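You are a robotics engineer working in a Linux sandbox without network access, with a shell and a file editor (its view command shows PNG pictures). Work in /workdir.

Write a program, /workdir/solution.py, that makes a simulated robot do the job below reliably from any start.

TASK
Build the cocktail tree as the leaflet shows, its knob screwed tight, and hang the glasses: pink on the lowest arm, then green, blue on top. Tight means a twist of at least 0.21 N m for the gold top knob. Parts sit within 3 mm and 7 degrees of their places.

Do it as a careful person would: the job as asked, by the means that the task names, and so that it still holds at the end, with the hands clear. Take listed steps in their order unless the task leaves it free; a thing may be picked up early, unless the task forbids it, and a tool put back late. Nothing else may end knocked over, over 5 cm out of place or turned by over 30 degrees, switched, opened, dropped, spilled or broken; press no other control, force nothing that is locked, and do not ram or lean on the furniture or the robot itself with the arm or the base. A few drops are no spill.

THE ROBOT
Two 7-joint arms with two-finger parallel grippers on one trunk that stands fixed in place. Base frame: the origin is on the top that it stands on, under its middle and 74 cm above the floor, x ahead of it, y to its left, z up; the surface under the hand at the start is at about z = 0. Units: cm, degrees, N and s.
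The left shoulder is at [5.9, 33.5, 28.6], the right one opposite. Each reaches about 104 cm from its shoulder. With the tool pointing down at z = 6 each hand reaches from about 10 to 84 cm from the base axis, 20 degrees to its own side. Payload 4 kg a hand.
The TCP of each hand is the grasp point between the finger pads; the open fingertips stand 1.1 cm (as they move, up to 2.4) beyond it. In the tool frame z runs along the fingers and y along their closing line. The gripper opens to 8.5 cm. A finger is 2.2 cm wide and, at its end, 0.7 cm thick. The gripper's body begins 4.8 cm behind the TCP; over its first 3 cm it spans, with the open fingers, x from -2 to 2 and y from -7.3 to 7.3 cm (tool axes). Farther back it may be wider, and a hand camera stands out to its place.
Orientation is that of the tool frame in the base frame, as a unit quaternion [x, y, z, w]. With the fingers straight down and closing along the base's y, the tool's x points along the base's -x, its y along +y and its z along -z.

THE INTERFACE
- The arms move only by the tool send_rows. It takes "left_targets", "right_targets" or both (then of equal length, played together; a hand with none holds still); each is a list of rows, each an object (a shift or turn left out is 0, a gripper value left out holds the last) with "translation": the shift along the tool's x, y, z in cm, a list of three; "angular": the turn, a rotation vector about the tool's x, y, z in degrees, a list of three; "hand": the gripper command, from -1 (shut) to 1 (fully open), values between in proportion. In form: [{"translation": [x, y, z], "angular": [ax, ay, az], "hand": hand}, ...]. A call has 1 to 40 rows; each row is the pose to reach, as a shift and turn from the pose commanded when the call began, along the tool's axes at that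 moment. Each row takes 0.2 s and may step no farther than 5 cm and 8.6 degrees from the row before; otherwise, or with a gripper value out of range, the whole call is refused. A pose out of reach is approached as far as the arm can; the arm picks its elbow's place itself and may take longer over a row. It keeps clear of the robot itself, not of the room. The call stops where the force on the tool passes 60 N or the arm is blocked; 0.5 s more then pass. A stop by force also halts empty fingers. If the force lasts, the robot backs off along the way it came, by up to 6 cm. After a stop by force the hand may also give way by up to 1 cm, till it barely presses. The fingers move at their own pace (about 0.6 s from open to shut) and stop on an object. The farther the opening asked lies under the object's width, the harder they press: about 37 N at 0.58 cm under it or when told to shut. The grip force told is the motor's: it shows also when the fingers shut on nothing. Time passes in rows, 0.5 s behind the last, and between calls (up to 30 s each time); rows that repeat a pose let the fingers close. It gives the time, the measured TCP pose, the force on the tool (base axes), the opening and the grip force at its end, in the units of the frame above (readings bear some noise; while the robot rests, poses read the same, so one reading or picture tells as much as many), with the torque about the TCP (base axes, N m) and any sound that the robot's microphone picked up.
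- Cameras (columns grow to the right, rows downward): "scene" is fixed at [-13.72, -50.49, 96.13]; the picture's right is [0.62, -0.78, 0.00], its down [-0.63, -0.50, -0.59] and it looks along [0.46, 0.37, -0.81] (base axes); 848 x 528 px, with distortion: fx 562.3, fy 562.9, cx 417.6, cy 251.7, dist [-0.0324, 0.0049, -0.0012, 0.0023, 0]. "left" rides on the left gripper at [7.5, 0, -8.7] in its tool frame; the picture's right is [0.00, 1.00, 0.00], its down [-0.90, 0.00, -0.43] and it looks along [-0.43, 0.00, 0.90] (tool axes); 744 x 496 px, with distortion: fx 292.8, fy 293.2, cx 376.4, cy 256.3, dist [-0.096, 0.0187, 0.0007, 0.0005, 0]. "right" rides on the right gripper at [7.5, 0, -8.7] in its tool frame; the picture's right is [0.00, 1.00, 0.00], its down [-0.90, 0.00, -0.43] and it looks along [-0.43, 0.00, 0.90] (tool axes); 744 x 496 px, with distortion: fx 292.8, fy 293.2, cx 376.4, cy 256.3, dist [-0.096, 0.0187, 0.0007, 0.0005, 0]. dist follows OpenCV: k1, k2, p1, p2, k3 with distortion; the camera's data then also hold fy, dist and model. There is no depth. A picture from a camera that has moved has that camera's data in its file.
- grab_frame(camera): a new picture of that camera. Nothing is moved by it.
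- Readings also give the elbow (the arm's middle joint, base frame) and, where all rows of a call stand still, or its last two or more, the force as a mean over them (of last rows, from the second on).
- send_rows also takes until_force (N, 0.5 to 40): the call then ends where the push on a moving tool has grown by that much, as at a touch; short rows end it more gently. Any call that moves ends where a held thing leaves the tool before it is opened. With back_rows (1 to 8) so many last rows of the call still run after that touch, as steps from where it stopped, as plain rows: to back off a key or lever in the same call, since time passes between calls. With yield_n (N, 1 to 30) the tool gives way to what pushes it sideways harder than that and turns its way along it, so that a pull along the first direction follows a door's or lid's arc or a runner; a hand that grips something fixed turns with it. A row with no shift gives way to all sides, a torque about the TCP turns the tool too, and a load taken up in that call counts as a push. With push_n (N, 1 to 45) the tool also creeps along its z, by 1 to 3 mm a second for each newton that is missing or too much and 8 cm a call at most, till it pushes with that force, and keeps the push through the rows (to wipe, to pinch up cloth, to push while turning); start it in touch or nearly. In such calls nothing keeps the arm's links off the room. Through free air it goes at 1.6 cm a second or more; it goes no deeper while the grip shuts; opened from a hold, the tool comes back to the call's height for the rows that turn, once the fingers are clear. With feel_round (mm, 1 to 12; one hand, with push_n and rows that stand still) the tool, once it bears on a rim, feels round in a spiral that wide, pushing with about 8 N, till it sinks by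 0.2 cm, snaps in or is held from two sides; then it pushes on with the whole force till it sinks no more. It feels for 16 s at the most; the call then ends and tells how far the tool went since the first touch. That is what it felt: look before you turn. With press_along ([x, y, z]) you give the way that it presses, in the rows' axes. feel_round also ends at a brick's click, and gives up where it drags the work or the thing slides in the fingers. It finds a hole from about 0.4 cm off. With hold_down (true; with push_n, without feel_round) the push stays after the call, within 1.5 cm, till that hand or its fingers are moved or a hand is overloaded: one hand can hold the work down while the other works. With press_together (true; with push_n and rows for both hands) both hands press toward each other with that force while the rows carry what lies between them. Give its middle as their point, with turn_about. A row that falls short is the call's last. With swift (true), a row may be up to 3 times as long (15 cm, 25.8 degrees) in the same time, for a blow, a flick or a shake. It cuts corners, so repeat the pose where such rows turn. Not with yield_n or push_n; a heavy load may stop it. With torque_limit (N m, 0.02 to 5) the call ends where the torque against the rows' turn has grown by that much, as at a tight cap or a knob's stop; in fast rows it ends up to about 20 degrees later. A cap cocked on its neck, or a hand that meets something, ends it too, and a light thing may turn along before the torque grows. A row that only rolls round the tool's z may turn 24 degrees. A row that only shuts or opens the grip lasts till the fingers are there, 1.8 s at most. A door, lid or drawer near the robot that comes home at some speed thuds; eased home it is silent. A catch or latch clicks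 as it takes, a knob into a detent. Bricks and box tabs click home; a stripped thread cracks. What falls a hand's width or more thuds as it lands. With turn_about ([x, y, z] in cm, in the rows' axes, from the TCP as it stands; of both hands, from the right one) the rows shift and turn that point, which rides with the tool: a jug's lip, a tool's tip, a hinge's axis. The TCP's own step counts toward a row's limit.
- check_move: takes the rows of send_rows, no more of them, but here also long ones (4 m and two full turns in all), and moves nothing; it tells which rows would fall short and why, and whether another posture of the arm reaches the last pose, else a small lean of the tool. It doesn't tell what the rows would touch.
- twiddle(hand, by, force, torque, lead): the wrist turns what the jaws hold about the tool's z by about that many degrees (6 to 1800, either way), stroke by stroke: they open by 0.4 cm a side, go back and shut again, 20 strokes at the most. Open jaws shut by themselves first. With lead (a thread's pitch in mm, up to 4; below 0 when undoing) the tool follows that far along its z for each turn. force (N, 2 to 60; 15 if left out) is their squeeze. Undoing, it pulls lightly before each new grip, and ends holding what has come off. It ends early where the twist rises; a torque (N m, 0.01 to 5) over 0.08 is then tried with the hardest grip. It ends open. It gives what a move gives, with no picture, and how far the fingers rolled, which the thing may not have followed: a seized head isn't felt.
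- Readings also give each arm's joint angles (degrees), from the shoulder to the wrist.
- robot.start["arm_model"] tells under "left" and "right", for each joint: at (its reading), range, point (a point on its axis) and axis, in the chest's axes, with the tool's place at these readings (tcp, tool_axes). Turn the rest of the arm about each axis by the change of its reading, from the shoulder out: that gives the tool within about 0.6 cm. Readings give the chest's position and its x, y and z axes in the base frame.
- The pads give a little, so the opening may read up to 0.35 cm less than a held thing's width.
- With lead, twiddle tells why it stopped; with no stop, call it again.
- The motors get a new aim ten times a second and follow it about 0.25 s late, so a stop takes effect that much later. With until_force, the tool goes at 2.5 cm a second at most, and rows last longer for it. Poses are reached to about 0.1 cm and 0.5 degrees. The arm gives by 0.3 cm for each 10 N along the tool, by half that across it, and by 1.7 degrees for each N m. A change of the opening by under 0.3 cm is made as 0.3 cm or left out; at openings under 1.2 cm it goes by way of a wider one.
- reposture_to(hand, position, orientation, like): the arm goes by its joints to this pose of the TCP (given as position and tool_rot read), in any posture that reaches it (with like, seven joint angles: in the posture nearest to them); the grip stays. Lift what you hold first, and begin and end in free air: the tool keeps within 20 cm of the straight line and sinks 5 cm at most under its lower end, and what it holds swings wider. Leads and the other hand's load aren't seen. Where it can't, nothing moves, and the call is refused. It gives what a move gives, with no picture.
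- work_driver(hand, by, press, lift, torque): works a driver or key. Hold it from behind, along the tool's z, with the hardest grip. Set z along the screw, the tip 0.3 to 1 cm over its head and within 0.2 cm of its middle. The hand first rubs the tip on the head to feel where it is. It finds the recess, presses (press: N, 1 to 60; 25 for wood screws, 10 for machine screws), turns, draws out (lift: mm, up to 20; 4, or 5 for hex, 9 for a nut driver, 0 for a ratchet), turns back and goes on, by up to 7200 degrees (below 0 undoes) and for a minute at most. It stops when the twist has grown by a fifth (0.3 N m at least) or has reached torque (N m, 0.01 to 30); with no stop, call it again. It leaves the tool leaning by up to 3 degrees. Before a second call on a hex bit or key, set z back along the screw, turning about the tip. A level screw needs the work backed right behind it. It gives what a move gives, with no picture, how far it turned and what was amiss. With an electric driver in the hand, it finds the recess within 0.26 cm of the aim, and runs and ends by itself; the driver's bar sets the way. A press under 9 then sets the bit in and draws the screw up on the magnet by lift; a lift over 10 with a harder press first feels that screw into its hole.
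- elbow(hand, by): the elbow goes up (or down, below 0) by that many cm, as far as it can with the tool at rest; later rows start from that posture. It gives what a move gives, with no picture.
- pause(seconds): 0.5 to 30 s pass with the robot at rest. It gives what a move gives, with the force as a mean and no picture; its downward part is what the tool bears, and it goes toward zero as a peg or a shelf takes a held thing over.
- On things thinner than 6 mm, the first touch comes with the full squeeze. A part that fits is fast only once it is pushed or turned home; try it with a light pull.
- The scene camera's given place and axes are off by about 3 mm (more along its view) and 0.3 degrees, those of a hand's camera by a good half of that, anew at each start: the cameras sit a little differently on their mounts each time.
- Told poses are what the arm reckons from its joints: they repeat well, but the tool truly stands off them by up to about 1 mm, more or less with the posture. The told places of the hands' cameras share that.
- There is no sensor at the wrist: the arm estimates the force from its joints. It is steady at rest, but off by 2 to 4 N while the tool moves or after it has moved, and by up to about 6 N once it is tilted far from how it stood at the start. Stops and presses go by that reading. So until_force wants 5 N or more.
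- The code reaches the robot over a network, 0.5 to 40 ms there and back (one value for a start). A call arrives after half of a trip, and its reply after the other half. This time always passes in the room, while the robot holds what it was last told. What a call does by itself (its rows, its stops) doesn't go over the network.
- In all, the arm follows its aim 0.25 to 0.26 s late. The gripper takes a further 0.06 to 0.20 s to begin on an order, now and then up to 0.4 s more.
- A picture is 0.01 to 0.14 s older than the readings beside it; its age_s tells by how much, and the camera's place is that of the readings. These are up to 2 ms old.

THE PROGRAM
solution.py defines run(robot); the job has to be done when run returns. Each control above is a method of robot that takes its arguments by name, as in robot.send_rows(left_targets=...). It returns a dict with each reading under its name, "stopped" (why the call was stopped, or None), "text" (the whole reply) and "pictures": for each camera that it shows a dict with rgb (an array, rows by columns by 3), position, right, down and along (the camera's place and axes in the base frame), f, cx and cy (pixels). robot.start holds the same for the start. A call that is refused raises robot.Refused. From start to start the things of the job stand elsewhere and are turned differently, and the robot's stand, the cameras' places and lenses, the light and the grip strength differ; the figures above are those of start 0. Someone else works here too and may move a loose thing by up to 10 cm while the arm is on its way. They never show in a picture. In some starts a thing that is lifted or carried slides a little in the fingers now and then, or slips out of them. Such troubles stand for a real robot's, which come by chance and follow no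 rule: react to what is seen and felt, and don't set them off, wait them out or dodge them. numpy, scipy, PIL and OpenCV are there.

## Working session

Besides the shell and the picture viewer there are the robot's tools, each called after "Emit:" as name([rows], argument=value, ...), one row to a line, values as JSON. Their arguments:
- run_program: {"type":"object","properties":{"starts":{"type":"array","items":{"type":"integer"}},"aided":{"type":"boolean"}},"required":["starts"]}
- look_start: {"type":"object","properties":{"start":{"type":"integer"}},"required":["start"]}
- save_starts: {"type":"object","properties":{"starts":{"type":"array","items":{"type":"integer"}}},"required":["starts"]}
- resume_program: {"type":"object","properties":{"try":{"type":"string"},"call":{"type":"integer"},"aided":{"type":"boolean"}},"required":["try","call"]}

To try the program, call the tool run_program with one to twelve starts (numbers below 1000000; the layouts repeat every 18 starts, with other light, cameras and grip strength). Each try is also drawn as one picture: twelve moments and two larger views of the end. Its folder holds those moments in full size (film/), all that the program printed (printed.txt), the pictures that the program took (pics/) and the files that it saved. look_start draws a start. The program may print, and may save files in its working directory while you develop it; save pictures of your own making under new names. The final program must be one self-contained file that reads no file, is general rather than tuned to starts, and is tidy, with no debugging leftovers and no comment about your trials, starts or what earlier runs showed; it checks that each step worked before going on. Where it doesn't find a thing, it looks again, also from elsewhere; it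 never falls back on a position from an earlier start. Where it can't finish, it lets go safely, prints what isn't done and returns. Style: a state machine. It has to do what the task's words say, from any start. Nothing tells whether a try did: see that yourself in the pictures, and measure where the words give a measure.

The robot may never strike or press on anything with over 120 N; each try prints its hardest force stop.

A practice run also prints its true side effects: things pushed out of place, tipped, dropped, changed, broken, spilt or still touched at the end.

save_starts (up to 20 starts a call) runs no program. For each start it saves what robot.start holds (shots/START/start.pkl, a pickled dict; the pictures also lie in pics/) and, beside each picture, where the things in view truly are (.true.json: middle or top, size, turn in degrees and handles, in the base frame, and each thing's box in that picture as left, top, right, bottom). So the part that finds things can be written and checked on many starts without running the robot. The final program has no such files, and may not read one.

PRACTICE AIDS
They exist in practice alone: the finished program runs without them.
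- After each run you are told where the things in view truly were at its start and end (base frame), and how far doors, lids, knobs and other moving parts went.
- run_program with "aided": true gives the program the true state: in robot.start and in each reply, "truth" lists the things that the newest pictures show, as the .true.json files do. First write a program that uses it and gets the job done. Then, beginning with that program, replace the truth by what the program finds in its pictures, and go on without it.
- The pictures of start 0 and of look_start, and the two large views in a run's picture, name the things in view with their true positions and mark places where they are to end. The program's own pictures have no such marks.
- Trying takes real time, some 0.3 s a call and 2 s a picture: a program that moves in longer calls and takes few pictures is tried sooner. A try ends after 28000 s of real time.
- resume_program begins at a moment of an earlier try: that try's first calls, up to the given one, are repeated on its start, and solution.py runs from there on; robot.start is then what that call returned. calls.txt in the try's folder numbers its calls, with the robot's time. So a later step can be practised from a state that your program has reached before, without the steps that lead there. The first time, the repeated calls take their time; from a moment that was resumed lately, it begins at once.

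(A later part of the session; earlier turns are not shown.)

```bash
cd /workdir && cat runs/024_start45/printed.txt | head -30; grep -n -i -B6 -A12 "no longer under" runs/024_start45/log.txt | head -80; cat dev/hook.py; cat dev/stressB.py
```

```text
A part is no longer where it was.
The spacer is no longer under the hand.
The tree is built, its knob is tight and the glasses hang.
121- 240.5   #158 at right [ 20.27 -41.2   14.65] tilt -45 cost 2.3
122- 240.5   #159 relocate True spacer [ 19.58 -41.05   0.  ] moved 0.15 [0.97] [1.] err [-0.02 -0.05 -0.05] yaw -80.0 tilt 0
123- 242.4   #162 relocate True spacer [ 19.59 -41.06   0.  ] moved 0.01 [0.97 0.97] [1.   0.78] err [-0.01 -0.06 -0.05] yaw -80.0 tilt 0
124- 242.4 == grip spacer right cpu 48
125- 244.5  #163 send_rows right [ 20.48 -41.29   3.62] left [ 0.07 -0.01 -0.03] F [0.3, 0.6, 0.3] gap 4.62 
126- 245.9   #166 relocate False spacer [ 23.63 -41.79   0.  ] moved 4.10 [0.5] [0.25] err [ 4.03 -0.79 -0.05] yaw -80.0 tilt 0
127: 245.9 PRINT The spacer is no longer under the hand.
128- 248.8 == search spacer right cpu 48
129- 248.8   missing ['spacer'] hunches [('spacer', array([ 26.73, -89.82,   1.23]))] loose []
130- 248.8   lookout [ 26.73 -89.82   1.23]
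131- 251.1  #171 send_rows right [ 20.35 -41.3   14.64] left [-0.04  0.03 -0.01] F [0.4, 0.8, -0.7] gap 8.51 
132- 254.1   #173 at right [ 22.98 -83.33  29.53] tilt 0 cost 4.4
133- 254.1 == search spacer right cpu 49
134- 254.1   missing ['spacer'] hunches [('spacer', array([ 19.78, -41.1 ,   2.25]))] loose []
135- 254.1   lookout [ 19.78 -41.1    2.25]
136- 261.0   #176 at right [ 16.03 -47.6   30.55] tilt 0 cost 1.3
137- 261.0 == search spacer right cpu 50
138- 261.0   missing [] hunches [] loose []
139- 261.0 == choose spacer right cpu 51

# ======== development hooks
import pickle, functools, time as _time
np.set_printoptions(precision=2, suppress=True, linewidth=220)
_KIND={'tree base':'base','short black spacer':'spacer','gold tree arm':'arm','gold top knob':'knob','pink tasting glass':'pink','green tasting glass':'green','blue tasting glass':'blue'}
_LOG=open('log.txt','w'); _J=[None]; _N=[0]; _T=[None]; _STATE=['']
def _log(*a):
    t=_J[0].body.reading['time_s'] if _J[0] else 0
    print(f'{t:6.1f}',*a,file=_LOG,flush=True)
_print=print; _SEEN=[]
def print(*a,**k):
    if 'file' in k: return _print(*a,**k)
    _SEEN.append(a[0][:40])
    if _SEEN.count(a[0][:40])<3: _print(*[x[:110] if isinstance(x,str) else x for x in a])
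    if 'file' not in k: _log('PRINT',*a)
def _near(kind,p):
    c=[t for t in _T[0] or [] if _KIND.get(t['name'])==kind]
    if not c: return ''
    t=min(c,key=lambda t:np.linalg.norm(np.array(t['centre'])-p)); return f"err {p-np.array(t['centre'])} yaw {t['yaw']} tilt {t['tilt']}"
def _wrap(cls,name,after=None,before=None):
    f=getattr(cls,name)
    @functools.wraps(f)
    def g(self,*a,**k):
        if before: before(self,*a,**k)
        r=f(self,*a,**k)
        if after: after(self,r,*a,**k)
        return r
    setattr(cls,name,g)
def _enter(n):
    def f(j,*a): _J[0]=j; _STATE[0]=n; _log('==',n,j.step.kind if j.step else '',j.hand,f'cpu {_time.process_time():.0f}')
    return f
for _n in [n for n in 'survey search measure_tree choose approach grip carry align insert release screw set_down recover inspect give_up unstick'.split() if hasattr(Job,n)]: _wrap(Job,_n,before=_enter(_n))
_KNOWN=('time_s','left','right','chest','head pan')
def _called(b,r,control,hand,target,args):
    d=b.reading; _N[0]+=1; extra=[l for l in d['text'].split('\n') if l and not l.startswith(_KNOWN)]
    if r or extra or 'until_force' in args or 'push_n' in args or control=='twiddle' or 'hand' in str(args.get(hand+'_targets','')):
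        _log(f' #{_N[0]}',control,hand,np.array(d[hand+'_position']),'left',(b.tool(hand)[:3,3]-target[:3,3]) if target is not None else '','F',d[hand+'_force'],'gap',d[hand+'_finger_gap'],[e.replace('the force on the tool changed by as much as was asked','TOUCH').split('; the commanded')[0] for e in extra] or r or '')
    if control=='reposture_to':
        e=np.abs(b.joints(hand)-args['like'])
        if e.max()>17 and not r: _log('  posture off',e)
_wrap(Body,'call',_called)
_wrap(Body,'reaches',lambda b,r,*a:(_N.__setitem__(0,_N[0]+1),r or _log('  UNREACHABLE')))
def _look(self,camera):
    r=self.body.robot.grab_frame(camera=camera); _N[0]+=1; _T[0]=r.get('truth'); j=_J[0]; p=dict(r['pictures'][camera]); b=j.bench
    v=self.view(camera,p); p['rgb']=cv2.imencode('.png',p['rgb'])[1]
    pickle.dump(dict(pic=p,truth=r.get('truth'),reading={k:x for k,x in self.body.reading.items() if k not in('pictures','truth')},cam=camera,
        things=[(t.kind,t.pose) for t in b.things()],held=b.held,hold=j.hold,mount=self.mount,shift=self.scene_shift,room=b.room and (b.room.back,b.room.side,b.room.leaflets,b.room.clutter)),open(f'w{_N[0]:03d}_{_STATE[0]}_{camera}.pkl','wb'))
    return v
Eyes.look=_look
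_wrap(Scout,'search',lambda s,r,*a,**k:(_log('  missing',[x for x in ('base',*KIT) if s.bench.missing(x)],'hunches',[(t.kind,t.middle()) for t in s.hunches],'loose',[(t.kind,t.middle().round(1),round(lean_of(t.pose))) for t in s.bench.loose if lean_of(t.pose)>5])))
_wrap(Scout,'next_lookout',lambda s,r:_log('  lookout',r))
_wrap(Scout,'check',lambda s,r,v:r or _log('  CHECK failed; missing',[x for x in KIT if s.bench.missing(x)]))
_wrap(Scout,'measure_tree',lambda s,r,*a:_log('  tree',r,s.bench.base.pose[:3,3],f'{yaw_of(s.bench.base.pose):.1f}',_near('base',s.bench.base.pose[:3,3]+(0,0,10.35))))
_L=[None]
_wrap(Scout,'locate',lambda s,r,*a:_L.__setitem__(0,r))
_Q=[None]
_wrap(Scout,'relocate',lambda s,r,t,v,lee:_log(f'  #{_N[0]} relocate',r,t.kind,t.pose[:3,3],f'moved {apart(_Q[0],t.pose)[0]:.2f}',_L[0][1],_L[0][2],_near(t.kind,t.middle())),lambda s,t,*a:_Q.__setitem__(0,t.pose))
_wrap(Scout,'held_arm',lambda s,r,tool,hold,v:_log(f'  #{_N[0]} held_arm',*((r[:3,3]-hold[:3,3],turn_of(r@np.linalg.inv(hold)),_near('arm',Thing('arm',tool@r).middle())) if r is not None else (None,))))
_P=[None]
_wrap(Scout,'follow',lambda s,r,a,*x:_log('  follow',r,a.kind,a.pose[:3,3]-_P[0][:3,3],f'{yaw_of(a.pose)-yaw_of(_P[0]):.1f} yaw {yaw_of(a.pose):.1f}',_near(a.kind,a.middle()+(0,0,9.15*(a.kind=='base')))),lambda s,a,*x:_P.__setitem__(0,a.pose))
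_wrap(Scout,'amiss',lambda s,r,st,v:_log(f'  #{_N[0]} amiss',st.kind,r,_near(st.kind,st.middle())))
_wrap(Job,'go',lambda j,w,*a,**k:_log(f'  #{_N[0]} at',w.hand,w.waypoints[0][:3,3],f'tilt {(180-lean_of(w.waypoints[0]))*np.sign(w.waypoints[0][2,0]):.0f} cost {w.cost:.1f}'))
# ======== stress: drop parts early in the carry
_done=[]; _carry=Job.carry; _rng=[None]
def _drop(self):
    k=self.bench.held; key='glass' if k in COLOURS else k; b=self.body; h=self.hand
    if _rng[0] is None: _rng[0]=np.random.default_rng(int(abs(self.bench.base.pose[0,3])*1000))
    R=_rng[0]
    if _done.count(key)<1+(key=='glass') and (key=='knob' or R.random()<0.45):
        _done.append(key); self.back_out()
        ways=self.bench.ways_to_place(h,self.hold,self.step)
        if ways:
            pl=self.bench.planner(h,self.bench.obstacles(h,other_parked=False),k,self.hold); path=pl.transit(b.joints(h),ways[0].joints,self.random)
            if path: b.reposture(h,b.joints(h)+R.uniform(0.05,0.4)*(path[0]-b.joints(h)))
        o=R.normal(0,1,3)*(1,1,0); o=o/np.linalg.norm(o)*R.uniform(0.2,0.8); o=o@b.commanded[h][:3,:3]
        b.call('send_rows',h,None,{h+'_targets':[{'translation':(o*n).tolist(),'hand':1.0} for n in (1,2,3)]})
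        _log('  STRESS dropped',k,self.held().middle())
        raise Trouble('STRESS dropped '+k)
    return _carry(self)
Job.carry=_drop
```

```bash
cd /workdir && cat src/10_model.py src/15_looks.py
```

```text
"""Builds the cocktail tree: spacer, arm, spacer, arm, spacer, arm, knob, then the glasses.

Lengths are in cm and angles in degrees. A pose is a 4 x 4 matrix in the base frame. A part's own
frame has its origin in the middle of its underside, z up, and x along a tree arm.
"""
from contextlib import suppress
from dataclasses import dataclass, field

import cv2
import numpy as np
from scipy import ndimage
from scipy.spatial.transform import Rotation

# ---------------------------------------------------------------- the kit

BASE_RADIUS, BASE_TOP = 7.47, 2.4
POST_RADIUS, POST_SHOULDER, STUD_FOOT, STUD_TOP, STUD_RADIUS = 0.808, 18.9, 19.5, 20.7, 0.4
SPACER_RADIUS, SPACER_HEIGHT = 1.23, 4.5
ARM_HEIGHT, BAR_HALF_WIDTH, HUB_RADIUS = 1.2, 0.58, 1.55
RING_DISTANCE, RING_RADIUS, RING_BORE = 8.5, 2.67, 2.2
KNOB_RADIUS, KNOB_HEIGHT, THREAD_LENGTH = 1.58, 4.3, 0.74
GLASS_RADIUS, GLASS_HEIGHT, GLASS_SHOULDER = 2.9, 6.6, 2.8
LEVEL_HEIGHT, LEVEL_TURN = SPACER_HEIGHT + ARM_HEIGHT, 60.0
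LEAFLET_WIDTH, LEAFLET_DEPTH, LEAFLET_HEIGHT = 42.0, 19.3, 26.5
LEAFLET_SLOPE = 0.577   # of its face: back for each cm up
THREAD_PITCH, TIGHT_TORQUE = 1.25, 0.35     # mm, and N m with a margin over the 0.21 asked
COLOURS = ("pink", "green", "blue")
KIT = {"spacer": 3, "arm": 3, "knob": 1, "pink": 2, "green": 2, "blue": 2}
HANDS = ("left", "right")
FULL_OPENING = 8.52
HOVER = 2.5     # a held part is lowered by feel from so high over what it could meet
CAMERA_PLACE = np.array([7.5, 0.0, -8.7])   # in the tool frame
UP = np.array([0.0, 0.0, 1.0])


def name_of(kind):
    return kind + " glass" if kind in COLOURS else kind


@dataclass(frozen=True)
class Shape:
    """How a kind of part is held, and the room that it takes."""
    radius: float
    height: float
    width: float        # between the pads
    opening: float      # of the fingers, before and after the hold
    pad_depth: float    # from the fingertips back to the grip point
    play: float         # how far over its seat the hand may stop: the part may have slid down in the fingers
    grips: list         # (x, z, tilt), best first: the grip point in the part's frame, and the tool's tilt
    balls: list         # (x, y, z, radius) that cover the part
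    lying: tuple = ()   # when it lies on its side: the height of its middle, and the lean of its axis


def polygon(sides):
    """A regular outline of radius 1 with a side facing x."""
    angles = (np.arange(sides) + 0.5) * 2 * np.pi / sides
    return np.stack([np.cos(angles), np.sin(angles)], 1)


GLASS = Shape(GLASS_RADIUS, GLASS_HEIGHT, width=5.7, opening=8.0, pad_depth=1.4, play=2.4, lying=(2.55, 73),
              grips=[(0, 6.1, tilt) for tilt in (-30, -15, -45, 0, 20, 42, 65, 90, 125)],
              balls=[(0, 0, 1.5, 2.1), (0, 0, 3.8, 2.7)] + [(x, y, 5.7, 1.3) for x, y in 1.8 * polygon(8)])
SHAPES = {
    "spacer": Shape(SPACER_RADIUS, SPACER_HEIGHT, width=2.45, opening=4.6, pad_depth=1.2, play=3.0,
                    grips=[(0, 2.8, tilt) for tilt in (-45, -55, -25, 0, 25, 45, 65, 90)], lying=(SPACER_RADIUS, 90),
                    balls=[(0, 0, 1.0, 1.45), (0, 0, 2.25, 1.3), (0, 0, 3.5, 1.45)]),
    "arm": Shape(RING_DISTANCE + RING_RADIUS, ARM_HEIGHT, width=1.2, opening=3.4, pad_depth=0.3, play=0.4,
                 grips=[(4, 0.75, tilt) for tilt in (-20, -32, -8, 10, 35)] + [(-4, 0.75, tilt) for tilt in (0, 20, 40)],
                 balls=[(x, 0, 0.6, 0.9) for x in np.arange(-6, 6.1, 1.5)]
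                 + [(end * RING_DISTANCE + x, y, 0.6, 0.8) for end in (-1, 1) for x, y in 2.2 * polygon(10)]),
    "knob": Shape(KNOB_RADIUS, KNOB_HEIGHT, width=3.12, opening=5.4, pad_depth=1.2, play=3.0,
                  grips=[(0, 2.7, tilt) for tilt in (0, -20, 20, -42, 42, 65, 90, 125)], lying=(KNOB_RADIUS, 85),
                  balls=[(0, 0, 1.1, 1.5), (0, 0, 2.7, 1.8)]),
    **dict.fromkeys(COLOURS, GLASS),
}


# ---------------------------------------------------------------- poses

def unit(v):
    v = np.asarray(v, float)
    return v / np.maximum(np.linalg.norm(v, axis=-1, keepdims=True), 1e-9)


def make_pose(position=(0, 0, 0), turn=(0, 0, 0)):
    """A pose from a position and a rotation vector or matrix."""
    pose = np.eye(4)
    turn = np.asarray(turn, float)
    pose[:3, :3] = turn if turn.ndim == 2 else Rotation.from_rotvec(turn, degrees=True).as_matrix()
    pose[:3, 3] = position
    return pose


def upright(position, yaw=0.0):
    return make_pose(position, (0, 0, yaw))


def shifted(pose, by):
    pose = np.array(pose)
    pose[..., :3, 3] += by
    return pose


def carry(pose, points):
    """Points given in a pose's frame, in the frame outside it; poses may be stacked."""
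    return np.asarray(points, float) @ np.swapaxes(pose[..., :3, :3], -1, -2) + pose[..., None, :3, 3]


def apart(first, second):
    """How far two poses lie apart, in cm and in degrees."""
    return np.linalg.norm(first[:3, 3] - second[:3, 3]), np.linalg.norm(turn_of(np.linalg.inv(first) @ second))


def alike(poses, pose):
    """Whether poses, which may be stacked, are much the same as another."""
    change = np.linalg.inv(pose) @ poses
    return (np.linalg.norm(change[..., :3, 3], axis=-1) < 3) & (np.linalg.norm(turn_of(change), axis=-1) < 25)


def turn_of(pose):
    return Rotation.from_matrix(pose[..., :3, :3]).as_rotvec(degrees=True)


def yaw_of(pose):
    return np.degrees(np.arctan2(pose[1, 0], pose[0, 0]))


def lean_of(pose):
    return np.degrees(np.arccos(np.clip(pose[2, 2], -1, 1)))


def points_down(tool):
    return tool[..., 2, 2] < -0.3


def heading(yaw):
    return np.array([np.cos(np.radians(yaw)), np.sin(np.radians(yaw)), 0.0])


def wrap(angle, period=360.0):
    return (angle + period / 2) % period - period / 2


def tool_pose(position, camera_side, tilt):
    """The tool pointing down, its camera toward the yaw camera_side, then tilted; below 0 the camera goes down."""
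    down = upright(position, camera_side) @ make_pose(turn=(180, 0, 0))
    return down @ make_pose(turn=(0, tilt, 0))


# ---------------------------------------------------------------- the robot's build

def fingertip(opening):
    """How far the fingertips stand beyond the TCP: they swing forward as they shut."""
    return min(2.4, np.sqrt(5.715 ** 2 - (opening / 2 - 0.5) ** 2) - 3.2)


def hand_balls(opening):
    """Balls (x, y, z, radius) in the tool frame that cover the gripper, its camera and the wrist."""
    tip, half = fingertip(opening), opening / 2
    knuckle = np.array([half + 2.1, tip - 5.0])
    crank = np.array([6.2, -6.6 - 0.2 * opening])
    quarter = [(0.65, half + 0.4, tip - 0.45, 0.45)]
    quarter += [(0.4, half + 0.75, tip - back, 0.75) for back in (1.4, 2.5, 3.6)]
    quarter += [(0.8, *(knuckle + share * (crank - knuckle)), 1.1) for share in (0, 0.5, 1)]
    quarter += [(0.8, half + 0.6, tip - 4.8, 1.0), (0.8, half / 2 + 1.2, tip / 2 - 6.2, 1.1)]
    balls = [(sx * x, sy * y, z, r) for x, y, z, r in quarter for sx in (-1, 1) for sy in (-1, 1)]
    balls += [(0, y, -6.7, 2.0) for y in (-1.2, 1.2)] + [(0, y, -8.6, 2.1) for y in (-2.4, 2.4)]
    balls += [(0, 0, z, 4.0) for z in (-11.7, -14.5, -17.5, -21)]
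    balls += [(-4.2, y, z, 1.5) for y in (-0.8, 0.8) for z in (-8.9, -11)]
    balls += [(8.1, 0, -9.7, 2.1), (5.3, 0, -11, 1.2)] + [(5.6, y, -15, 2.5) for y in (-2.8, 0, 2.8)]
    return np.array(balls)


def place_balls(pose, balls):
    balls = np.asarray(balls, float)
    centres = carry(pose, balls[:, :3])
    return np.concatenate([centres, np.broadcast_to(balls[:, 3:], centres.shape[:-1] + (1,))], -1)


def joint_turns(axis, angles):
    """Stacked rotation matrices about one axis."""
    return Rotation.from_rotvec(np.outer(angles, axis), degrees=True).as_matrix()


class Kinematics:
    """One arm's joints, from the model that the robot tells."""
    # (from, to, share of the way, radius) between shoulder 0, elbow 1, wrist 2 and TCP 3
    LINK_BALLS = np.array([(0, 1, 0.3, 6.5), (0, 1, 0.47, 6.3), (0, 1, 0.65, 6.0), (0, 1, 0.82, 6.5),
                           (0, 1, 1.0, 7.0), (1, 2, 0.22, 6.3), (1, 2, 0.44, 5.4), (1, 2, 0.64, 5.0),
                           (1, 2, 0.82, 5.4), (1, 2, 1.0, 6.0), (2, 3, 0.18, 5.0)])

    def __init__(self, start, hand):
        model = start["arm_model"][hand]
        back = make_pose(start["chest position"], np.array(start["chest axes"]).T)
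        self.axes, self.points = [], []
        for axis, point, angle in zip(unit(model["axis"]), np.array(model["point"]), model["at"]):
            self.axes.append(back[:3, :3] @ axis)
            self.points.append(carry(back, [point])[0])
            back = back @ make_pose(point, -angle * axis) @ make_pose(-point)
        self.tool = back @ make_pose(model["tcp"], Rotation.from_matrix(np.array(model["tool_axes"]).T).as_matrix())
        self.low, self.high = np.array(model["range"]).T
        self.signs = np.sign([axis[1 if joint % 2 else 2] for joint, axis in enumerate(self.axes)])
        self.shoulder = np.array([*self.points[0][:2], self.points[1][2]])
        self.lengths = np.diff([self.points[1][2], self.points[3][2], self.points[5][2], self.tool[2, 3]])

    def forward(self, joints):
        """Tool poses, joint points and joint axes for stacked joint angles."""
        joints = np.atleast_2d(joints)
        frame = np.tile(np.eye(4), (len(joints), 1, 1))
        points, axes = [], []
        for axis, point, angles in zip(self.axes, self.points, joints.T):
            points.append(frame[:, :3, :3] @ point + frame[:, :3, 3])
            axes.append(frame[:, :3, :3] @ axis)
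            step = np.tile(np.eye(4), (len(joints), 1, 1))
            step[:, :3, :3] = joint_turns(axis, angles)
            step[:, :3, 3] = point - step[:, :3, :3] @ point
            frame = frame @ step
        return frame @ self.tool, np.stack(points, 1), np.stack(axes, 1)

    def link_balls(self, joints):
        """Balls that cover the upper arm and the forearm, and the tool poses."""
        tools, points, _ = self.forward(joints)
        corners = np.concatenate([points[:, [1, 3, 5]], tools[:, None, :3, 3]], 1)
        first, second = (corners[:, self.LINK_BALLS[:, k].astype(int)] for k in (0, 1))
        centres = first + self.LINK_BALLS[:, 2:3] * (second - first)
        radii = np.broadcast_to(self.LINK_BALLS[:, 3:], centres.shape[:-1] + (1,))
        return np.concatenate([centres, radii], -1), tools

    def follow(self, joints, poses, rounds=3):
        """The joint angles that reach the poses by the least change, and whether they do."""
        joints = np.array(joints, float)
        for left in range(rounds, -1, -1):
            tools, points, axes = self.forward(joints)
            miss = np.hstack([(poses[:, :3, 3] - tools[:, :3, 3]) / 30,
                              np.radians(turn_of(poses[:, :3, :3] @ np.swapaxes(tools[:, :3, :3], 1, 2)))])
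            if not left:
                return joints, np.linalg.norm(miss, axis=1) < 0.004
            rates = np.concatenate([np.cross(axes, tools[:, None, :3, 3] - points) / 30, axes], 2)
            square = np.swapaxes(rates, 1, 2) @ rates + 1e-4 * np.eye(6)
            joints += np.degrees(rates @ np.linalg.solve(square, miss[..., None]))[..., 0]

    def room(self, joints):
        """Degrees left to the nearest end of a joint's range."""
        return np.minimum(joints - self.low, self.high - joints).min(-1)

    def postures(self, poses, swivels=(0, -22, 22, -48, 48)):
        """Joint angles for tool poses: (index of the pose, elbow swivel from straight up, angles)."""
        upper, fore, hand = self.lengths
        index = np.repeat(np.arange(len(poses)), len(swivels))
        swivel = np.tile(np.array(swivels, float), len(poses))
        span = poses[index, :3, 3] - hand * poses[index, :3, 2] - self.shoulder
        length = np.linalg.norm(span, axis=1)
        near = (length < upper + fore - 1.0) & (length > 24.5)
        if not near.any():
            return index[near], swivel[near], np.zeros((0, 7))
        index, swivel, span, length = index[near], swivel[near], span[near], length[near, None]
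        along = span / length
        rise = unit(UP - along * along[:, 2:])
        foot = (upper ** 2 - fore ** 2 + length ** 2) / (2 * length)
        angle = np.radians(swivel)[:, None]
        elbow = foot * along + np.sqrt(upper ** 2 - foot ** 2) * (np.cos(angle) * rise + np.sin(angle) * np.cross(rise, along))

        def aim(frame, direction, side):
            x, y, z = np.einsum("nji,nj->in", frame, unit(direction))
            swing, bend = np.degrees([np.arctan2(side * y, side * x), side * np.arccos(np.clip(z, -1, 1))])
            return [swing, bend], frame @ joint_turns(UP, swing) @ joint_turns((0, 1, 0), bend)

        found = []
        for shoulder_side in (1, -1):
            first, frame = aim(np.tile(np.eye(3), (len(index), 1, 1)), elbow, shoulder_side)
            second, frame = aim(frame, span - elbow, 1)
            for wrist_side in (1, -1):
                third, last = aim(frame, poses[index, :3, 2], wrist_side)
                roll = np.swapaxes(last, 1, 2) @ poses[index, :3, :3] @ self.tool[:3, :3].T
                found.append(np.stack(first + second + third + [np.degrees(np.arctan2(roll[:, 1, 0], roll[:, 0, 0]))], 1))
        joints = np.vstack(found) * self.signs
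        index, swivel = np.tile(index, 4), np.tile(swivel, 4)
        keep = (self.room(joints) > 0) & (np.abs(joints[:, 2]) < 110) & (np.abs(joints[:, 4]) < 125)
        if not keep.any():
            return index[keep], swivel[keep], joints[keep]
        joints, reached = self.follow(joints[keep], poses[index[keep]])
        return index[keep][reached], swivel[keep][reached], joints[reached]


# ---------------------------------------------------------------- how things look

def solid(*profile):
    """Closes a profile of (radius, height) over the axis."""
    return [(0, profile[0][1]), *profile, (0, profile[-1][1])]


def tube(bore, radius, height):
    return [(bore, 0), (radius, 0), (radius, height), (bore, height)]


def sweep(colour, outline, profile, pose=np.eye(4)):
    """A closed surface as a grid of corners: an outline, scaled along a profile of (scale, height)."""
    ends = np.array(profile + profile[:1], float)
    levels = np.vstack([np.linspace(first, second, int(np.linalg.norm(second - first) / 2.6) + 1, endpoint=False)
                        for first, second in zip(ends, ends[1:])])
    flat = levels[:, None, :1] * outline
    return colour, carry(pose, np.concatenate([flat, np.broadcast_to(levels[:, None, 1:], flat[..., :1].shape)], -1))


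def glass_surfaces(colour):
    return [sweep(colour, polygon(32), solid((1.63, 0), (1.95, GLASS_SHOULDER - 0.1), (2.5, GLASS_SHOULDER),
                                             (GLASS_RADIUS, GLASS_HEIGHT)))]


def pad_surfaces(opening):
    """The two finger pads, in the tool frame."""
    bend = np.radians(np.linspace(0, 90, 5))
    corner = np.stack([0.5 + 0.6 * np.cos(bend), 0.6 * np.sin(bend) - 0.6], 1)
    outline = np.vstack([(1.1, -3.7), (1.1, -2.1), corner, corner[::-1] * (-1, 1), (-1.1, -2.1), (-1.1, -3.7)])
    return [sweep("black", outline + (0, 1.8), solid((1, 0), (1, 0.7)), make_pose((0, y, fingertip(opening) - 1.8), (90, 0, 0)))
            for y in (opening / 2 + 0.7, -opening / 2)]


BAR_OUTLINE = polygon(4) * np.sqrt(2) * (ARM_HEIGHT / 2, BAR_HALF_WIDTH)
SURFACES = {
    "base": [sweep("black", polygon(64), solid((BASE_RADIUS, 0), (BASE_RADIUS, BASE_TOP - 0.08), (BASE_RADIUS - 0.08, BASE_TOP))),
             sweep("gold", polygon(6), solid((POST_RADIUS, BASE_TOP), (POST_RADIUS, POST_SHOULDER), (0.55, STUD_FOOT))),
             sweep("steel", polygon(16), solid((STUD_RADIUS, STUD_FOOT), (STUD_RADIUS, STUD_TOP)))],
    "spacer": [sweep("black", polygon(32), solid((SPACER_RADIUS, 0), (SPACER_RADIUS, SPACER_HEIGHT)))],
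    "arm": [sweep("gold", polygon(24), solid((HUB_RADIUS, 0), (HUB_RADIUS, ARM_HEIGHT)))]
    + [sweep("gold", polygon(32), tube(RING_BORE, RING_RADIUS, ARM_HEIGHT), upright((end * RING_DISTANCE, 0, 0)))
       for end in (-1, 1)]
    + [sweep("gold", BAR_OUTLINE, solid((1, 1.3), (1, 6.1)), make_pose((0, 0, ARM_HEIGHT / 2), (0, 90 * end, 0)))
       for end in (-1, 1)],
    "knob": [sweep("gold", polygon(32), solid((1.2, 0), (1.2, 1.1), (1.08, 1.3), (KNOB_RADIUS, 2.0), (KNOB_RADIUS, 3.3),
                                              (1.3, 3.85), (0.7, 4.2), (0.1, KNOB_HEIGHT)))],
    **{colour: glass_surfaces(colour) for colour in COLOURS},
}
TINTS = ("black", "gold", *COLOURS)
BLACK, GOLD, NO_TINT = 0, 1, -1
OUTLINE_STEP = 1.5      # pixels


def tinted(balls, tint=NO_TINT):
    balls = np.asarray(balls, float).reshape(-1, 4)
    return np.hstack([balls, np.full((len(balls), 1), tint)])


class Mesh:
    """The quads of some surfaces, and the edges between them."""

    def __init__(self, surfaces):
        quads, tints, edges, sides = [], [], [], []
        for colour, grid in surfaces:
            around = np.roll(grid, -1, 1)
            number = len(tints) + np.arange(grid[..., 0].size).reshape(grid.shape[:2])
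            quads.append(np.stack([grid, around, np.roll(around, -1, 0), np.roll(grid, -1, 0)], 2).reshape(-1, 4, 3))
            edges += [quads[-1][:, [0, 1]], quads[-1][:, [3, 0]]]
            sides += [np.stack([number, np.roll(number, 1, axis)], -1).reshape(-1, 2) for axis in (0, 1)]
            tints += [TINTS.index(colour) if colour in TINTS else NO_TINT] * number.size
        self.quads, self.tints, self.edges, self.sides = np.vstack(quads), np.array(tints), np.vstack(edges), np.vstack(sides)
        self.middles = self.quads.mean(1)
        self.pivot = (self.middles.min(0) + self.middles.max(0)) / 2
        self.normals = np.cross(self.quads[:, 2] - self.quads[:, 0], self.quads[:, 3] - self.quads[:, 1])

    def paint(self, view, pose):
        """A picture of the number of the nearest quad, -1 where there is none; and which quads face the camera."""
        rays = self.middles - carry(np.linalg.inv(pose), [view.origin])
        facing = (rays * self.normals).sum(1) < 0
        order = np.flatnonzero(facing)
        order = order[np.argsort(-np.linalg.norm(rays[order], axis=1))]
        pixels = view.project(carry(pose, self.quads[order]))
        sane = (np.abs(pixels) < 2000).all((1, 2))
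        numbers = np.full(view.rgb.shape[:2], -1, np.int32)
        for number, corners in zip(order[sane].tolist(), np.round(pixels[sane] * 16).astype(np.int32)):
            cv2.fillConvexPoly(numbers, corners, number, shift=4)
        return numbers, facing

    def outline(self, view, pose):
        """Points (own frame) along the visible outline, with their outward normals in the picture and their tints."""
        numbers, facing = self.paint(view, pose)
        front = facing[self.sides]
        rim = front[:, 0] != front[:, 1]
        edges = np.where(front[rim, :1, None], self.edges[rim], self.edges[rim, ::-1])
        ends = view.project(carry(pose, edges))
        run = ends[:, 1] - ends[:, 0]
        lengths = np.where(view.shows(ends).any(1), np.minimum(np.linalg.norm(run, axis=1), 200), 0)
        reached = np.concatenate([[0], np.cumsum(lengths)])
        marks = np.arange(0.5, reached[-1], OUTLINE_STEP)
        which = np.searchsorted(reached, marks) - 1
        share = ((marks - reached[which]) / lengths[which])[:, None]
        points = edges[which, 0] + share * (edges[which, 1] - edges[which, 0])
        normals, tints = unit(run[which] @ [[0, 1], [-1, 0]]), self.tints[self.sides[rim][which, 0]]

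        beside = view.project(carry(pose, points)) + 1.7 * normals
        behind = numbers[view.index(beside)]
        eye = carry(np.linalg.inv(pose), [view.origin])
        farther = np.linalg.norm(self.middles[behind] - eye, axis=1) > np.linalg.norm(points - eye, axis=1) + 1
        seen = view.shows(beside) & (tints != NO_TINT) & ((behind < 0) | (farther & (self.tints[behind] != tints)))
        return points[seen], normals[seen], tints[seen]


MESHES = {kind: Mesh(surfaces) for kind, surfaces in SURFACES.items()}
```

```bash
cd /workdir && cat src/20_plan.py src/30_motion.py
```

```text
# ---------------------------------------------------------------- what is in the way

@dataclass(eq=False)
class Thing:
    """A part of the kit, or the tree's base."""
    kind: str
    pose: np.ndarray
    anchor: "Thing" = None      # what carries it on the tree: the base, or an arm
    set_aside: bool = False     # whether the robot has put it where it is on the table

    def lies(self):
        return 30 < lean_of(self.pose) < 150

    def reversed(self):
        """Its pose if it rested the other way round: end for end, or upside down."""
        middle = make_pose(self.middle())
        return middle @ make_pose(turn=180 * (UP if self.lies() else self.pose[:3, 0])) @ np.linalg.inv(middle) @ self.pose

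    def middle(self):
        return carry(self.pose, [(0, 0, BASE_TOP / 2 if self.kind == "base" else SHAPES[self.kind].height / 2)])[0]

    def cover(self):
        """Tinted balls that cover it in a picture."""
        if self.kind != "base":
            return tinted(place_balls(self.pose, SHAPES[self.kind].balls), MESHES[self.kind].tints[0])
        disc = [(*radius * corner, 1.2, 1.7) for radius in (2, 4, 6) for corner in polygon(3 * radius)]
        post = [(0, 0, z, 0.9) for z in np.arange(BASE_TOP, STUD_TOP, 1.1)]
        return np.vstack([tinted(place_balls(self.pose, disc), BLACK), tinted(place_balls(self.pose, post), GOLD)])

    def gap(self, thing):
        """Roughly the free distance to another thing; well below 0 if both claim the same place."""
        balls = self.cover()
        return (ball_gaps(balls[:, :3], thing.cover()[:, :4]) - balls[:, 3]).min()

    def solids(self, margin):
        """Upright rounded slabs that cover it: (x0, y0, x1, y1, radius, bottom, top, margin)."""
        def slab(first, second, radius, bottom, top):
            (x0, y0, z0), (x1, y1, z1) = carry(self.pose, [first, second])
            return x0, y0, x1, y1, radius, min(z0, z1) + bottom, max(z0, z1) + top, margin

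        def disc(x, radius, bottom, top):
            return slab((x, 0, 0), (x, 0, 0), radius, bottom, top)

        if self.kind == "base":
            return [disc(0, BASE_RADIUS, 0, BASE_TOP), disc(0, POST_RADIUS, 0, STUD_TOP)]
        shape = SHAPES[self.kind]
        if self.kind == "arm":
            return [slab((-6, 0, 0), (6, 0, 0), BAR_HALF_WIDTH, 0, ARM_HEIGHT), disc(0, HUB_RADIUS, 0, ARM_HEIGHT),
                    disc(-RING_DISTANCE, RING_RADIUS, 0, ARM_HEIGHT), disc(RING_DISTANCE, RING_RADIUS, 0, ARM_HEIGHT)]
        if self.lies():
            return [slab((0, 0, 0.5), (0, 0, shape.height - 0.5), shape.radius, -shape.radius, shape.radius)]
        return [slab((0, 0, 0), (0, 0, shape.height), shape.radius, 0, 0)]


@dataclass
class Room:
    """The walls behind and to the left of the table, and the leaflets' poses (middle of the front edge)."""
    back: float
    side: float
    leaflets: list
    clutter: list = field(default_factory=list)     # solids over what is no part of the kit

    def leaflet_faces(self):
        """For each leaflet the planes (outward normal, offset) of the wedge that it fills."""
        slope = unit([-1, 0, LEAFLET_SLOPE])
        faces = np.array([(*slope, 0), (0, 1, 0, LEAFLET_WIDTH / 2), (0, -1, 0, LEAFLET_WIDTH / 2),
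                          (0, 0, 1, LEAFLET_HEIGHT), (1, 0, 0, LEAFLET_DEPTH), (-1, 0, 0, 0)])
        normals = [faces[:, :3] @ pose[:3, :3].T for pose in self.leaflets]
        return [(n, faces[:, 3] + n @ pose[:3, 3]) for n, pose in zip(normals, self.leaflets)]


MAST_SOLIDS = [(0, 0, 0, 0, 5.05, 0, 6.3, 0.4), (0, 0, 0, 0, 3.3, 6.3, 9.2, 0.4), (-9, 0, 5.7, 0, 1.7, 9.1, 11, 0.4),
               *((-10, y, 6.5, y, 1.0, 9.1, 11, 0.4) for y in (-1.7, 1.7))]
MAST_BALLS = ([(-0.2 - 0.254 * (z - 10), 0, z, 2.3) for z in range(12, 90, 3)]
              + [(-12, y, 83, 7.5) for y in (-4, 4)])


class Obstacles:
    """All that a moving arm must keep clear of. Slack is the distance less the margin due to a thing."""
    TABLE_MARGIN, WALL_MARGIN, ROBOT_MARGIN, FAR = 0.1, 1.2, 1.5, 7.0

    def __init__(self, room, supports, solids, balls):
        """The table and the supports are what a load may rest on."""
        self.room = room
        self.solids = np.array(supports + solids, np.float32)
        self.balls = np.array(balls, np.float32)
        self.faces = room.leaflet_faces()
        self.bearing = [0] + [3 + len(self.faces) + k for k in range(len(supports))]
        self.leeway = np.zeros(4 + len(self.faces) + len(self.solids))

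    def allow(self, balls):
        """Cuts the margins of the walls and leaflets down to what a part that rests against them leaves."""
        walls = slice(1, 3 + len(self.faces))
        self.leeway[walls] = np.maximum(0.3 - self.slack(balls[None])[0, walls], 0)

    def slack(self, balls):
        """For stacked sets of balls, the slack to each obstacle; FAR where it is plainly ample."""
        balls = balls.astype(np.float32)
        centres, radii = np.ascontiguousarray(balls[..., :3]), balls[..., 3]
        x, y, z = (np.ascontiguousarray(balls[..., k]) for k in range(3))
        low, high = centres.min((0, 1)) - radii.max() - self.FAR, centres.max((0, 1)) + radii.max() + self.FAR
        columns = [z - self.TABLE_MARGIN, self.room.back - x - self.WALL_MARGIN, self.room.side - y - self.WALL_MARGIN]
        for normals, offsets in self.faces:
            planes = [x * nx + y * ny + z * nz - offset for (nx, ny, nz), offset in zip(normals.tolist(), offsets.tolist())]
            columns.append(np.maximum.reduce(planes) - self.WALL_MARGIN)
        for x0, y0, x1, y1, radius, bottom, top, margin in self.solids:
            if (top < low[2] or min(x0, x1) - radius > high[0] or max(x0, x1) + radius < low[0]
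                    or min(y0, y1) - radius > high[1] or max(y0, y1) + radius < low[1]):
                columns.append(None)
                continue
            dx, dy = x - x0, y - y0
            if x0 != x1 or y0 != y1:
                share = np.clip((dx * (x1 - x0) + dy * (y1 - y0)) / ((x1 - x0) ** 2 + (y1 - y0) ** 2), 0, 1)
                dx, dy = dx - share * (x1 - x0), dy - share * (y1 - y0)
            beside, above = np.sqrt(dx * dx + dy * dy) - radius, np.maximum(bottom - z, z - top)
            outside = np.sqrt(np.maximum(beside, 0) ** 2 + np.maximum(above, 0) ** 2)
            columns.append(outside + np.minimum(np.maximum(beside, above), 0) - margin)
        reach = self.balls[:, 3:]
        near = self.balls[((self.balls[:, :3] + reach > low) & (self.balls[:, :3] - reach < high)).all(1)]
        columns.append(ball_gaps(centres, near) - self.ROBOT_MARGIN if len(near) else None)
        return np.stack([np.full(len(balls), self.FAR) if column is None else (column - radii).min(-1)
                         for column in columns], -1) + self.leeway


def ball_gaps(points, balls):
    """The distance from each point to the nearest ball's surface; both may be stacked."""
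    centres = balls[..., :3]
    squares = ((points ** 2).sum(-1)[..., None] - 2 * points @ np.swapaxes(centres, -1, -2)
               + (centres ** 2).sum(-1)[..., None, :])
    return (np.sqrt(np.maximum(squares, 0)) - balls[..., None, :, 3]).min(-1)


def crowding(slack):
    """A cost that grows as things get near, and is infinite where a margin is broken."""
    return np.where(slack.min(-1) > 0, np.exp(-np.clip(slack, 0, 30) / 1.2).sum(-1), np.inf)


# ---------------------------------------------------------------- planning

@dataclass
class Approach:
    """A way to a tool pose: by the joints to its first waypoint, then in straight lines."""
    hand: str
    index: int          # of the goal among those offered
    waypoints: list     # tool poses; the last is the goal
    joints: np.ndarray  # at the first waypoint
    cost: float


class Planner:
    """Plans the moves of one arm among obstacles, with an optional load (balls in the tool frame)."""
    TRANSIT_SLACK, LINK_ALLOWANCE, JOINT_ROOM = 2.2, 1.2, 6.0

    def __init__(self, hand, kinematics, obstacles, shunned, openings, load=None):
        self.hand, self.kinematics, self.obstacles, self.shunned, self.load = hand, kinematics, obstacles, shunned, load
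        self.balls = np.unique(np.vstack([hand_balls(opening) for opening in openings]), axis=0)

    def hand_slack(self, tools, may_rest=False):
        slack = self.obstacles.slack(place_balls(tools, self.balls))
        if self.load is None:
            return slack
        load_slack = self.obstacles.slack(place_balls(tools, self.load))
        if may_rest:
            load_slack[:, self.obstacles.bearing] = np.inf
        return np.minimum(slack, load_slack)

    def link_slack(self, joints):
        """The slack of the links to the obstacles, and of the hand to its own upper arm."""
        links, tools = self.kinematics.link_balls(joints)
        coarse = self.balls[self.balls[:, 3] > 0.7]
        hand = place_balls(tools, coarse if self.load is None else np.vstack([coarse, self.load]))
        own = (ball_gaps(hand[..., :3], links[:, :5]) - hand[..., 3]).min(-1, keepdims=True)
        return np.hstack([self.obstacles.slack(links[:, 2:]) - self.LINK_ALLOWANCE, own - 1.0]), tools

    def slack(self, joints):
        links, tools = self.link_slack(joints)
        return np.minimum(links.min(1), self.hand_slack(tools).min(1))

    def approaches(self, goals, offsets, costs, now):
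        """The feasible approaches to the goals, best first.

        offsets[i] lists the waypoints of goal i as shifts from it, beginning nearest to the goal.
        """
        goals, offsets = np.array(goals), np.array(offsets, float)
        corners = np.concatenate([np.zeros((len(goals), 1, 3)), offsets], 1)
        steps = [corners[:, 0]]
        for first, second in zip(np.swapaxes(corners, 0, 1), np.swapaxes(corners, 0, 1)[1:]):
            count = int(np.ceil(np.linalg.norm(second - first, axis=1).max() / 1.6))
            steps += [first + (second - first) * k / count for k in range(1, count + 1)]
        steps = np.stack(steps, 1)

        alive, least = np.arange(len(goals)), np.inf
        for step in range(steps.shape[1]):
            slack = self.hand_slack(shifted(goals[alive], steps[alive, step]), may_rest=True)
            least = np.minimum(least, slack)
            free = (least.min(1) > 0) & points_down(goals[alive])
            alive, least, slack = alive[free], least[free], slack[free]
            if not len(alive):
                return []
        hand_cost = np.asarray(costs, float)[alive] + crowding(least) + 1.5 * np.clip(3 - slack.min(1), 0, 3)
        hand_cost += 3 * sum(alike(goals[alive], pose) for pose in self.shunned)

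        which, swivel, joints = self.kinematics.postures(goals[alive])
        index, cost = alive[which], hand_cost[which] + np.abs(swivel) / 45
        worst = np.zeros(len(index))
        for step in sorted({*range(0, steps.shape[1], 3), steps.shape[1] - 1}):
            if not len(index):
                return []
            joints, reached = self.kinematics.follow(joints, shifted(goals[index], steps[index, step]))
            room = np.minimum(self.kinematics.room(joints), joints[:, 3] - 16)
            strain = crowding(self.link_slack(joints)[0]) + np.clip(20 - room, 0, 20) / 10
            worst = np.maximum(worst, np.where(reached & (room > self.JOINT_ROOM), strain, np.inf))
            index, cost, joints, worst = (a[np.isfinite(worst)] for a in (index, cost, joints, worst))
        cost = cost + worst + np.abs(joints - now).max(1, initial=0) / 150
        return [Approach(self.hand, index[k], [shifted(goals[index[k]], s) for s in corners[index[k], ::-1]],
                         joints[k], cost[k]) for k in np.argsort(cost)[:40]]

    def transit(self, start, goal, random):
        """Joint waypoints from start to goal through free air, or None."""
        ends = np.array([start, goal])
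        spare = np.minimum(self.slack(ends) - 0.15, self.TRANSIT_SLACK)

        def free(first, second):
            joints = np.linspace(first, second, int(np.abs(second - first).max() / 2.5) + 2)
            away = np.abs(joints[:, None] - ends).max(2)
            needed = np.minimum((spare + away / 15).min(1), self.TRANSIT_SLACK)
            return all((self.slack(joints[k::4]) >= needed[k::4]).all() for k in range(min(4, len(joints))))

        path = [ends[0], ends[1]] if free(*ends) else self._search(ends, free, random)
        if path is None:
            return None
        short = [path[0]]
        while len(path) > 1:
            far = next((k for k in range(len(path) - 1, 1, -1) if free(path[0], path[k])), 1)
            path = path[far:]
            short += self._split(short[-1], path[0])
        return short[1:]

    def _search(self, ends, free, random):
        """Grows a tree of free moves from each end until the two meet."""
        trees = [[[ends[0]]], [[ends[1]]]]
        for attempt in range(260):
            sample = ends[0] + random.uniform(0, 1, 7) * (ends[1] - ends[0])
            sample += (0.4 + attempt / 130) * random.normal((0, -12, 0, -15, 0, 0, 0), (18, 14, 15, 18, 18, 20, 20))
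            sample = np.clip(sample, self.kinematics.low + 8, self.kinematics.high - 8)
            joined = []
            for tree in trees:
                nearest = min(tree, key=lambda path: np.abs(path[-1] - sample) @ (3, 3, 2, 2, 1, 1, 0.4))
                for share in (1, 0.35):
                    point = nearest[-1] + share * (sample - nearest[-1])
                    if free(nearest[-1], point):
                        tree.append(nearest + [point])
                        joined += [tree[-1]] if share == 1 else []
                        break
            if len(joined) == 2:
                return joined[0] + joined[1][-2::-1]
        return None

    def _split(self, first, second):
        """Cuts a joint move into pieces over which the tool neither strays nor sinks much."""
        track = self.kinematics.forward(np.linspace(first, second, 15))[0][:, :3, 3]
        stray = np.linalg.norm(track - np.linspace(track[0], track[-1], 15), axis=1).max()
        if stray < 14 and track[:, 2].min() > track[[0, -1], 2].min() - 3:
            return [second]
        middle = (first + second) / 2
        return self._split(first, middle) + self._split(middle, second)


# ---------------------------------------------------------------- moving

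class Trouble(Exception):
    """A step did not work out."""


class Body:
    """The robot's two arms: readings, the pose last commanded, and the basic moves."""
    TOUCH = 8.0     # N

    def __init__(self, robot):
        self.robot, self.reading = robot, robot.start
        self.kinematics = {hand: Kinematics(robot.start, hand) for hand in HANDS}
        self.commanded = {hand: self.tool(hand) for hand in HANDS}

    def tool(self, hand):
        turn = Rotation.from_quat(self.reading[hand + "_tool_rot"]).as_matrix()
        return make_pose(self.reading[hand + "_position"], turn)

    def joints(self, hand):
        return np.array(self.reading[hand + "_joint angles"], float)

    def opening(self, hand):
        return float(np.clip(self.reading[hand + "_finger_gap"], 0, FULL_OPENING))

    def balls(self, hand):
        """Balls that cover an arm and its hand as they stand."""
        links = self.kinematics[hand].link_balls(self.joints(hand))[0][0]
        return np.vstack([links, place_balls(self.tool(hand), hand_balls(self.opening(hand)))])

    def columns(self):
        """The arms' fixed columns and shoulders, as solids."""
        solids = []
        for x, y, z in (k.shoulder for k in self.kinematics.values()):
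            solids += [(x, y, x, y, 4.65, 0, z, 0.4), (x - 4, y - 1, x - 4, y + 1, 2.6, 0, 13, 0.4),
                       (x, y, x, y, 5.4, z - 9, z, 0.4), (x, y, x, y, 6.3, z - 5.5, z + 6, 0.4)]
        return solids

    def call(self, control, hand, target, arguments):
        """Runs a control that should leave the hand at target; returns why it stopped early, if it did."""
        try:
            self.reading = getattr(self.robot, control)(**arguments)
        except self.robot.Refused as refusal:
            raise Trouble(f"{control} was refused: {refusal}") from refusal
        stopped = self.reading["stopped"]
        there = target is not None and np.linalg.norm(target[:3, 3] - self.tool(hand)[:3, 3]) < 0.5
        self.commanded[hand] = target if there and not stopped else self.tool(hand)
        return stopped

    def reaches(self, hand, poses):
        """Whether the arm can take the tool through these poses from where it is."""
        steps = np.linalg.inv(self.commanded[hand]) @ poses
        rows = [{"translation": step[:3, 3].tolist(), "angular": turn_of(step).tolist()} for step in steps]
        return "would fall short" not in self.robot.check_move(**{hand + "_targets": rows})["text"]

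    def line(self, hand, target, pace=2.5, **options):
        """Moves the tool in a straight line, pace cm a row; returns why it stopped early, if it did."""
        start = self.commanded[hand]
        step = np.linalg.inv(start) @ target
        shift, turn = step[:3, 3], turn_of(step)
        count = int(np.ceil(max(min(np.linalg.norm(shift) / pace, 40), np.linalg.norm(turn) / 6, 1)))
        rows = [{"translation": (shift * k / count).tolist(), "angular": (turn * k / count).tolist()}
                for k in range(1, count + 1)]
        stopped = self.call("send_rows", hand, target, {hand + "_targets": rows, **options})
        if stopped and "on the row's line" in stopped:
            way = unit(target[:3, 3] - start[:3, 3])
            self.commanded[hand] = shifted(start, way * (way @ (self.tool(hand)[:3, 3] - start[:3, 3])))
        if not stopped and np.linalg.norm(target[:3, 3] - self.tool(hand)[:3, 3]) > 1.0:
            return "the move fell short"
        return stopped

    def move(self, hand, target, **options):
        """A straight move that nothing should stop."""
        stopped = self.line(hand, target, **options)
        if stopped:
            raise Trouble(f"the {hand} hand was stopped: {stopped}")

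    def settle(self, hand, target):
        """Takes out what the last move has left between the tool and its target."""
        for _ in range(2):
            miss = np.linalg.inv(self.tool(hand)) @ target
            if np.linalg.norm(miss[:3, 3]) < 0.06 and np.linalg.norm(turn_of(miss)) < 0.4:
                return
            self.move(hand, self.commanded[hand] @ miss)

    def slide(self, hand, height):
        """Goes up or down to a height as far as a light force takes it, giving way sideways; tells where it got."""
        x, y, z = self.commanded[hand][:3, 3]
        for _ in range(12):
            before = z
            target = make_pose((x, y, np.clip(height, z - 4.2, z + 4.2)), self.commanded[hand][:3, :3])
            self.line(hand, target, pace=0.3, until_force=self.TOUCH)
            x, y, z = self.tool(hand)[:3, 3]
            if min(abs(height - z), abs(before - z)) < 0.2:
                break
        return z

    def feel(self, hand):
        """Presses down lightly and feels round for a hole."""
        down = -UP @ self.commanded[hand][:3, :3]
        self.call("send_rows", hand, None, {hand + "_targets": [{}] * 2, "push_n": self.TOUCH, "feel_round": 9,
                                            "press_along": down.tolist()})

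    def fingers(self, hand, opening):
        row = {"hand": float(np.clip(2 * opening / FULL_OPENING - 1, -1, 1))}
        return self.call("send_rows", hand, self.commanded[hand], {hand + "_targets": [row] * 3})

    def reposture(self, hand, joints, halvings=3):
        """Goes by the joints to a posture, in halves if the robot finds no way there in one."""
        target = self.kinematics[hand].forward(joints)[0][0]
        try:
            stopped = self.call("reposture_to", hand, target, {
                "hand": hand, "position": target[:3, 3].tolist(), "like": joints.tolist(),
                "orientation": Rotation.from_matrix(target[:3, :3]).as_quat().tolist()})
        except Trouble:
            if not halvings:
                raise
            self.reposture(hand, (self.joints(hand) + joints) / 2, halvings - 1)
            return self.reposture(hand, joints, halvings - 1)
        if stopped:
            raise Trouble(f"the {hand} arm was stopped on its way: {stopped}")

    def twiddle(self, hand, degrees):
        """Turns the knob, clockwise if degrees is above 0; tells how far, and whether it came tight."""
        stopped = self.call("twiddle", hand, None, {"hand": hand, "by": degrees, "torque": TIGHT_TORQUE,
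                                                    "lead": float(np.copysign(THREAD_PITCH, degrees))})
        return abs(self.reading.get("fingers rolled", 0)), "torque" in (stopped or "")
```

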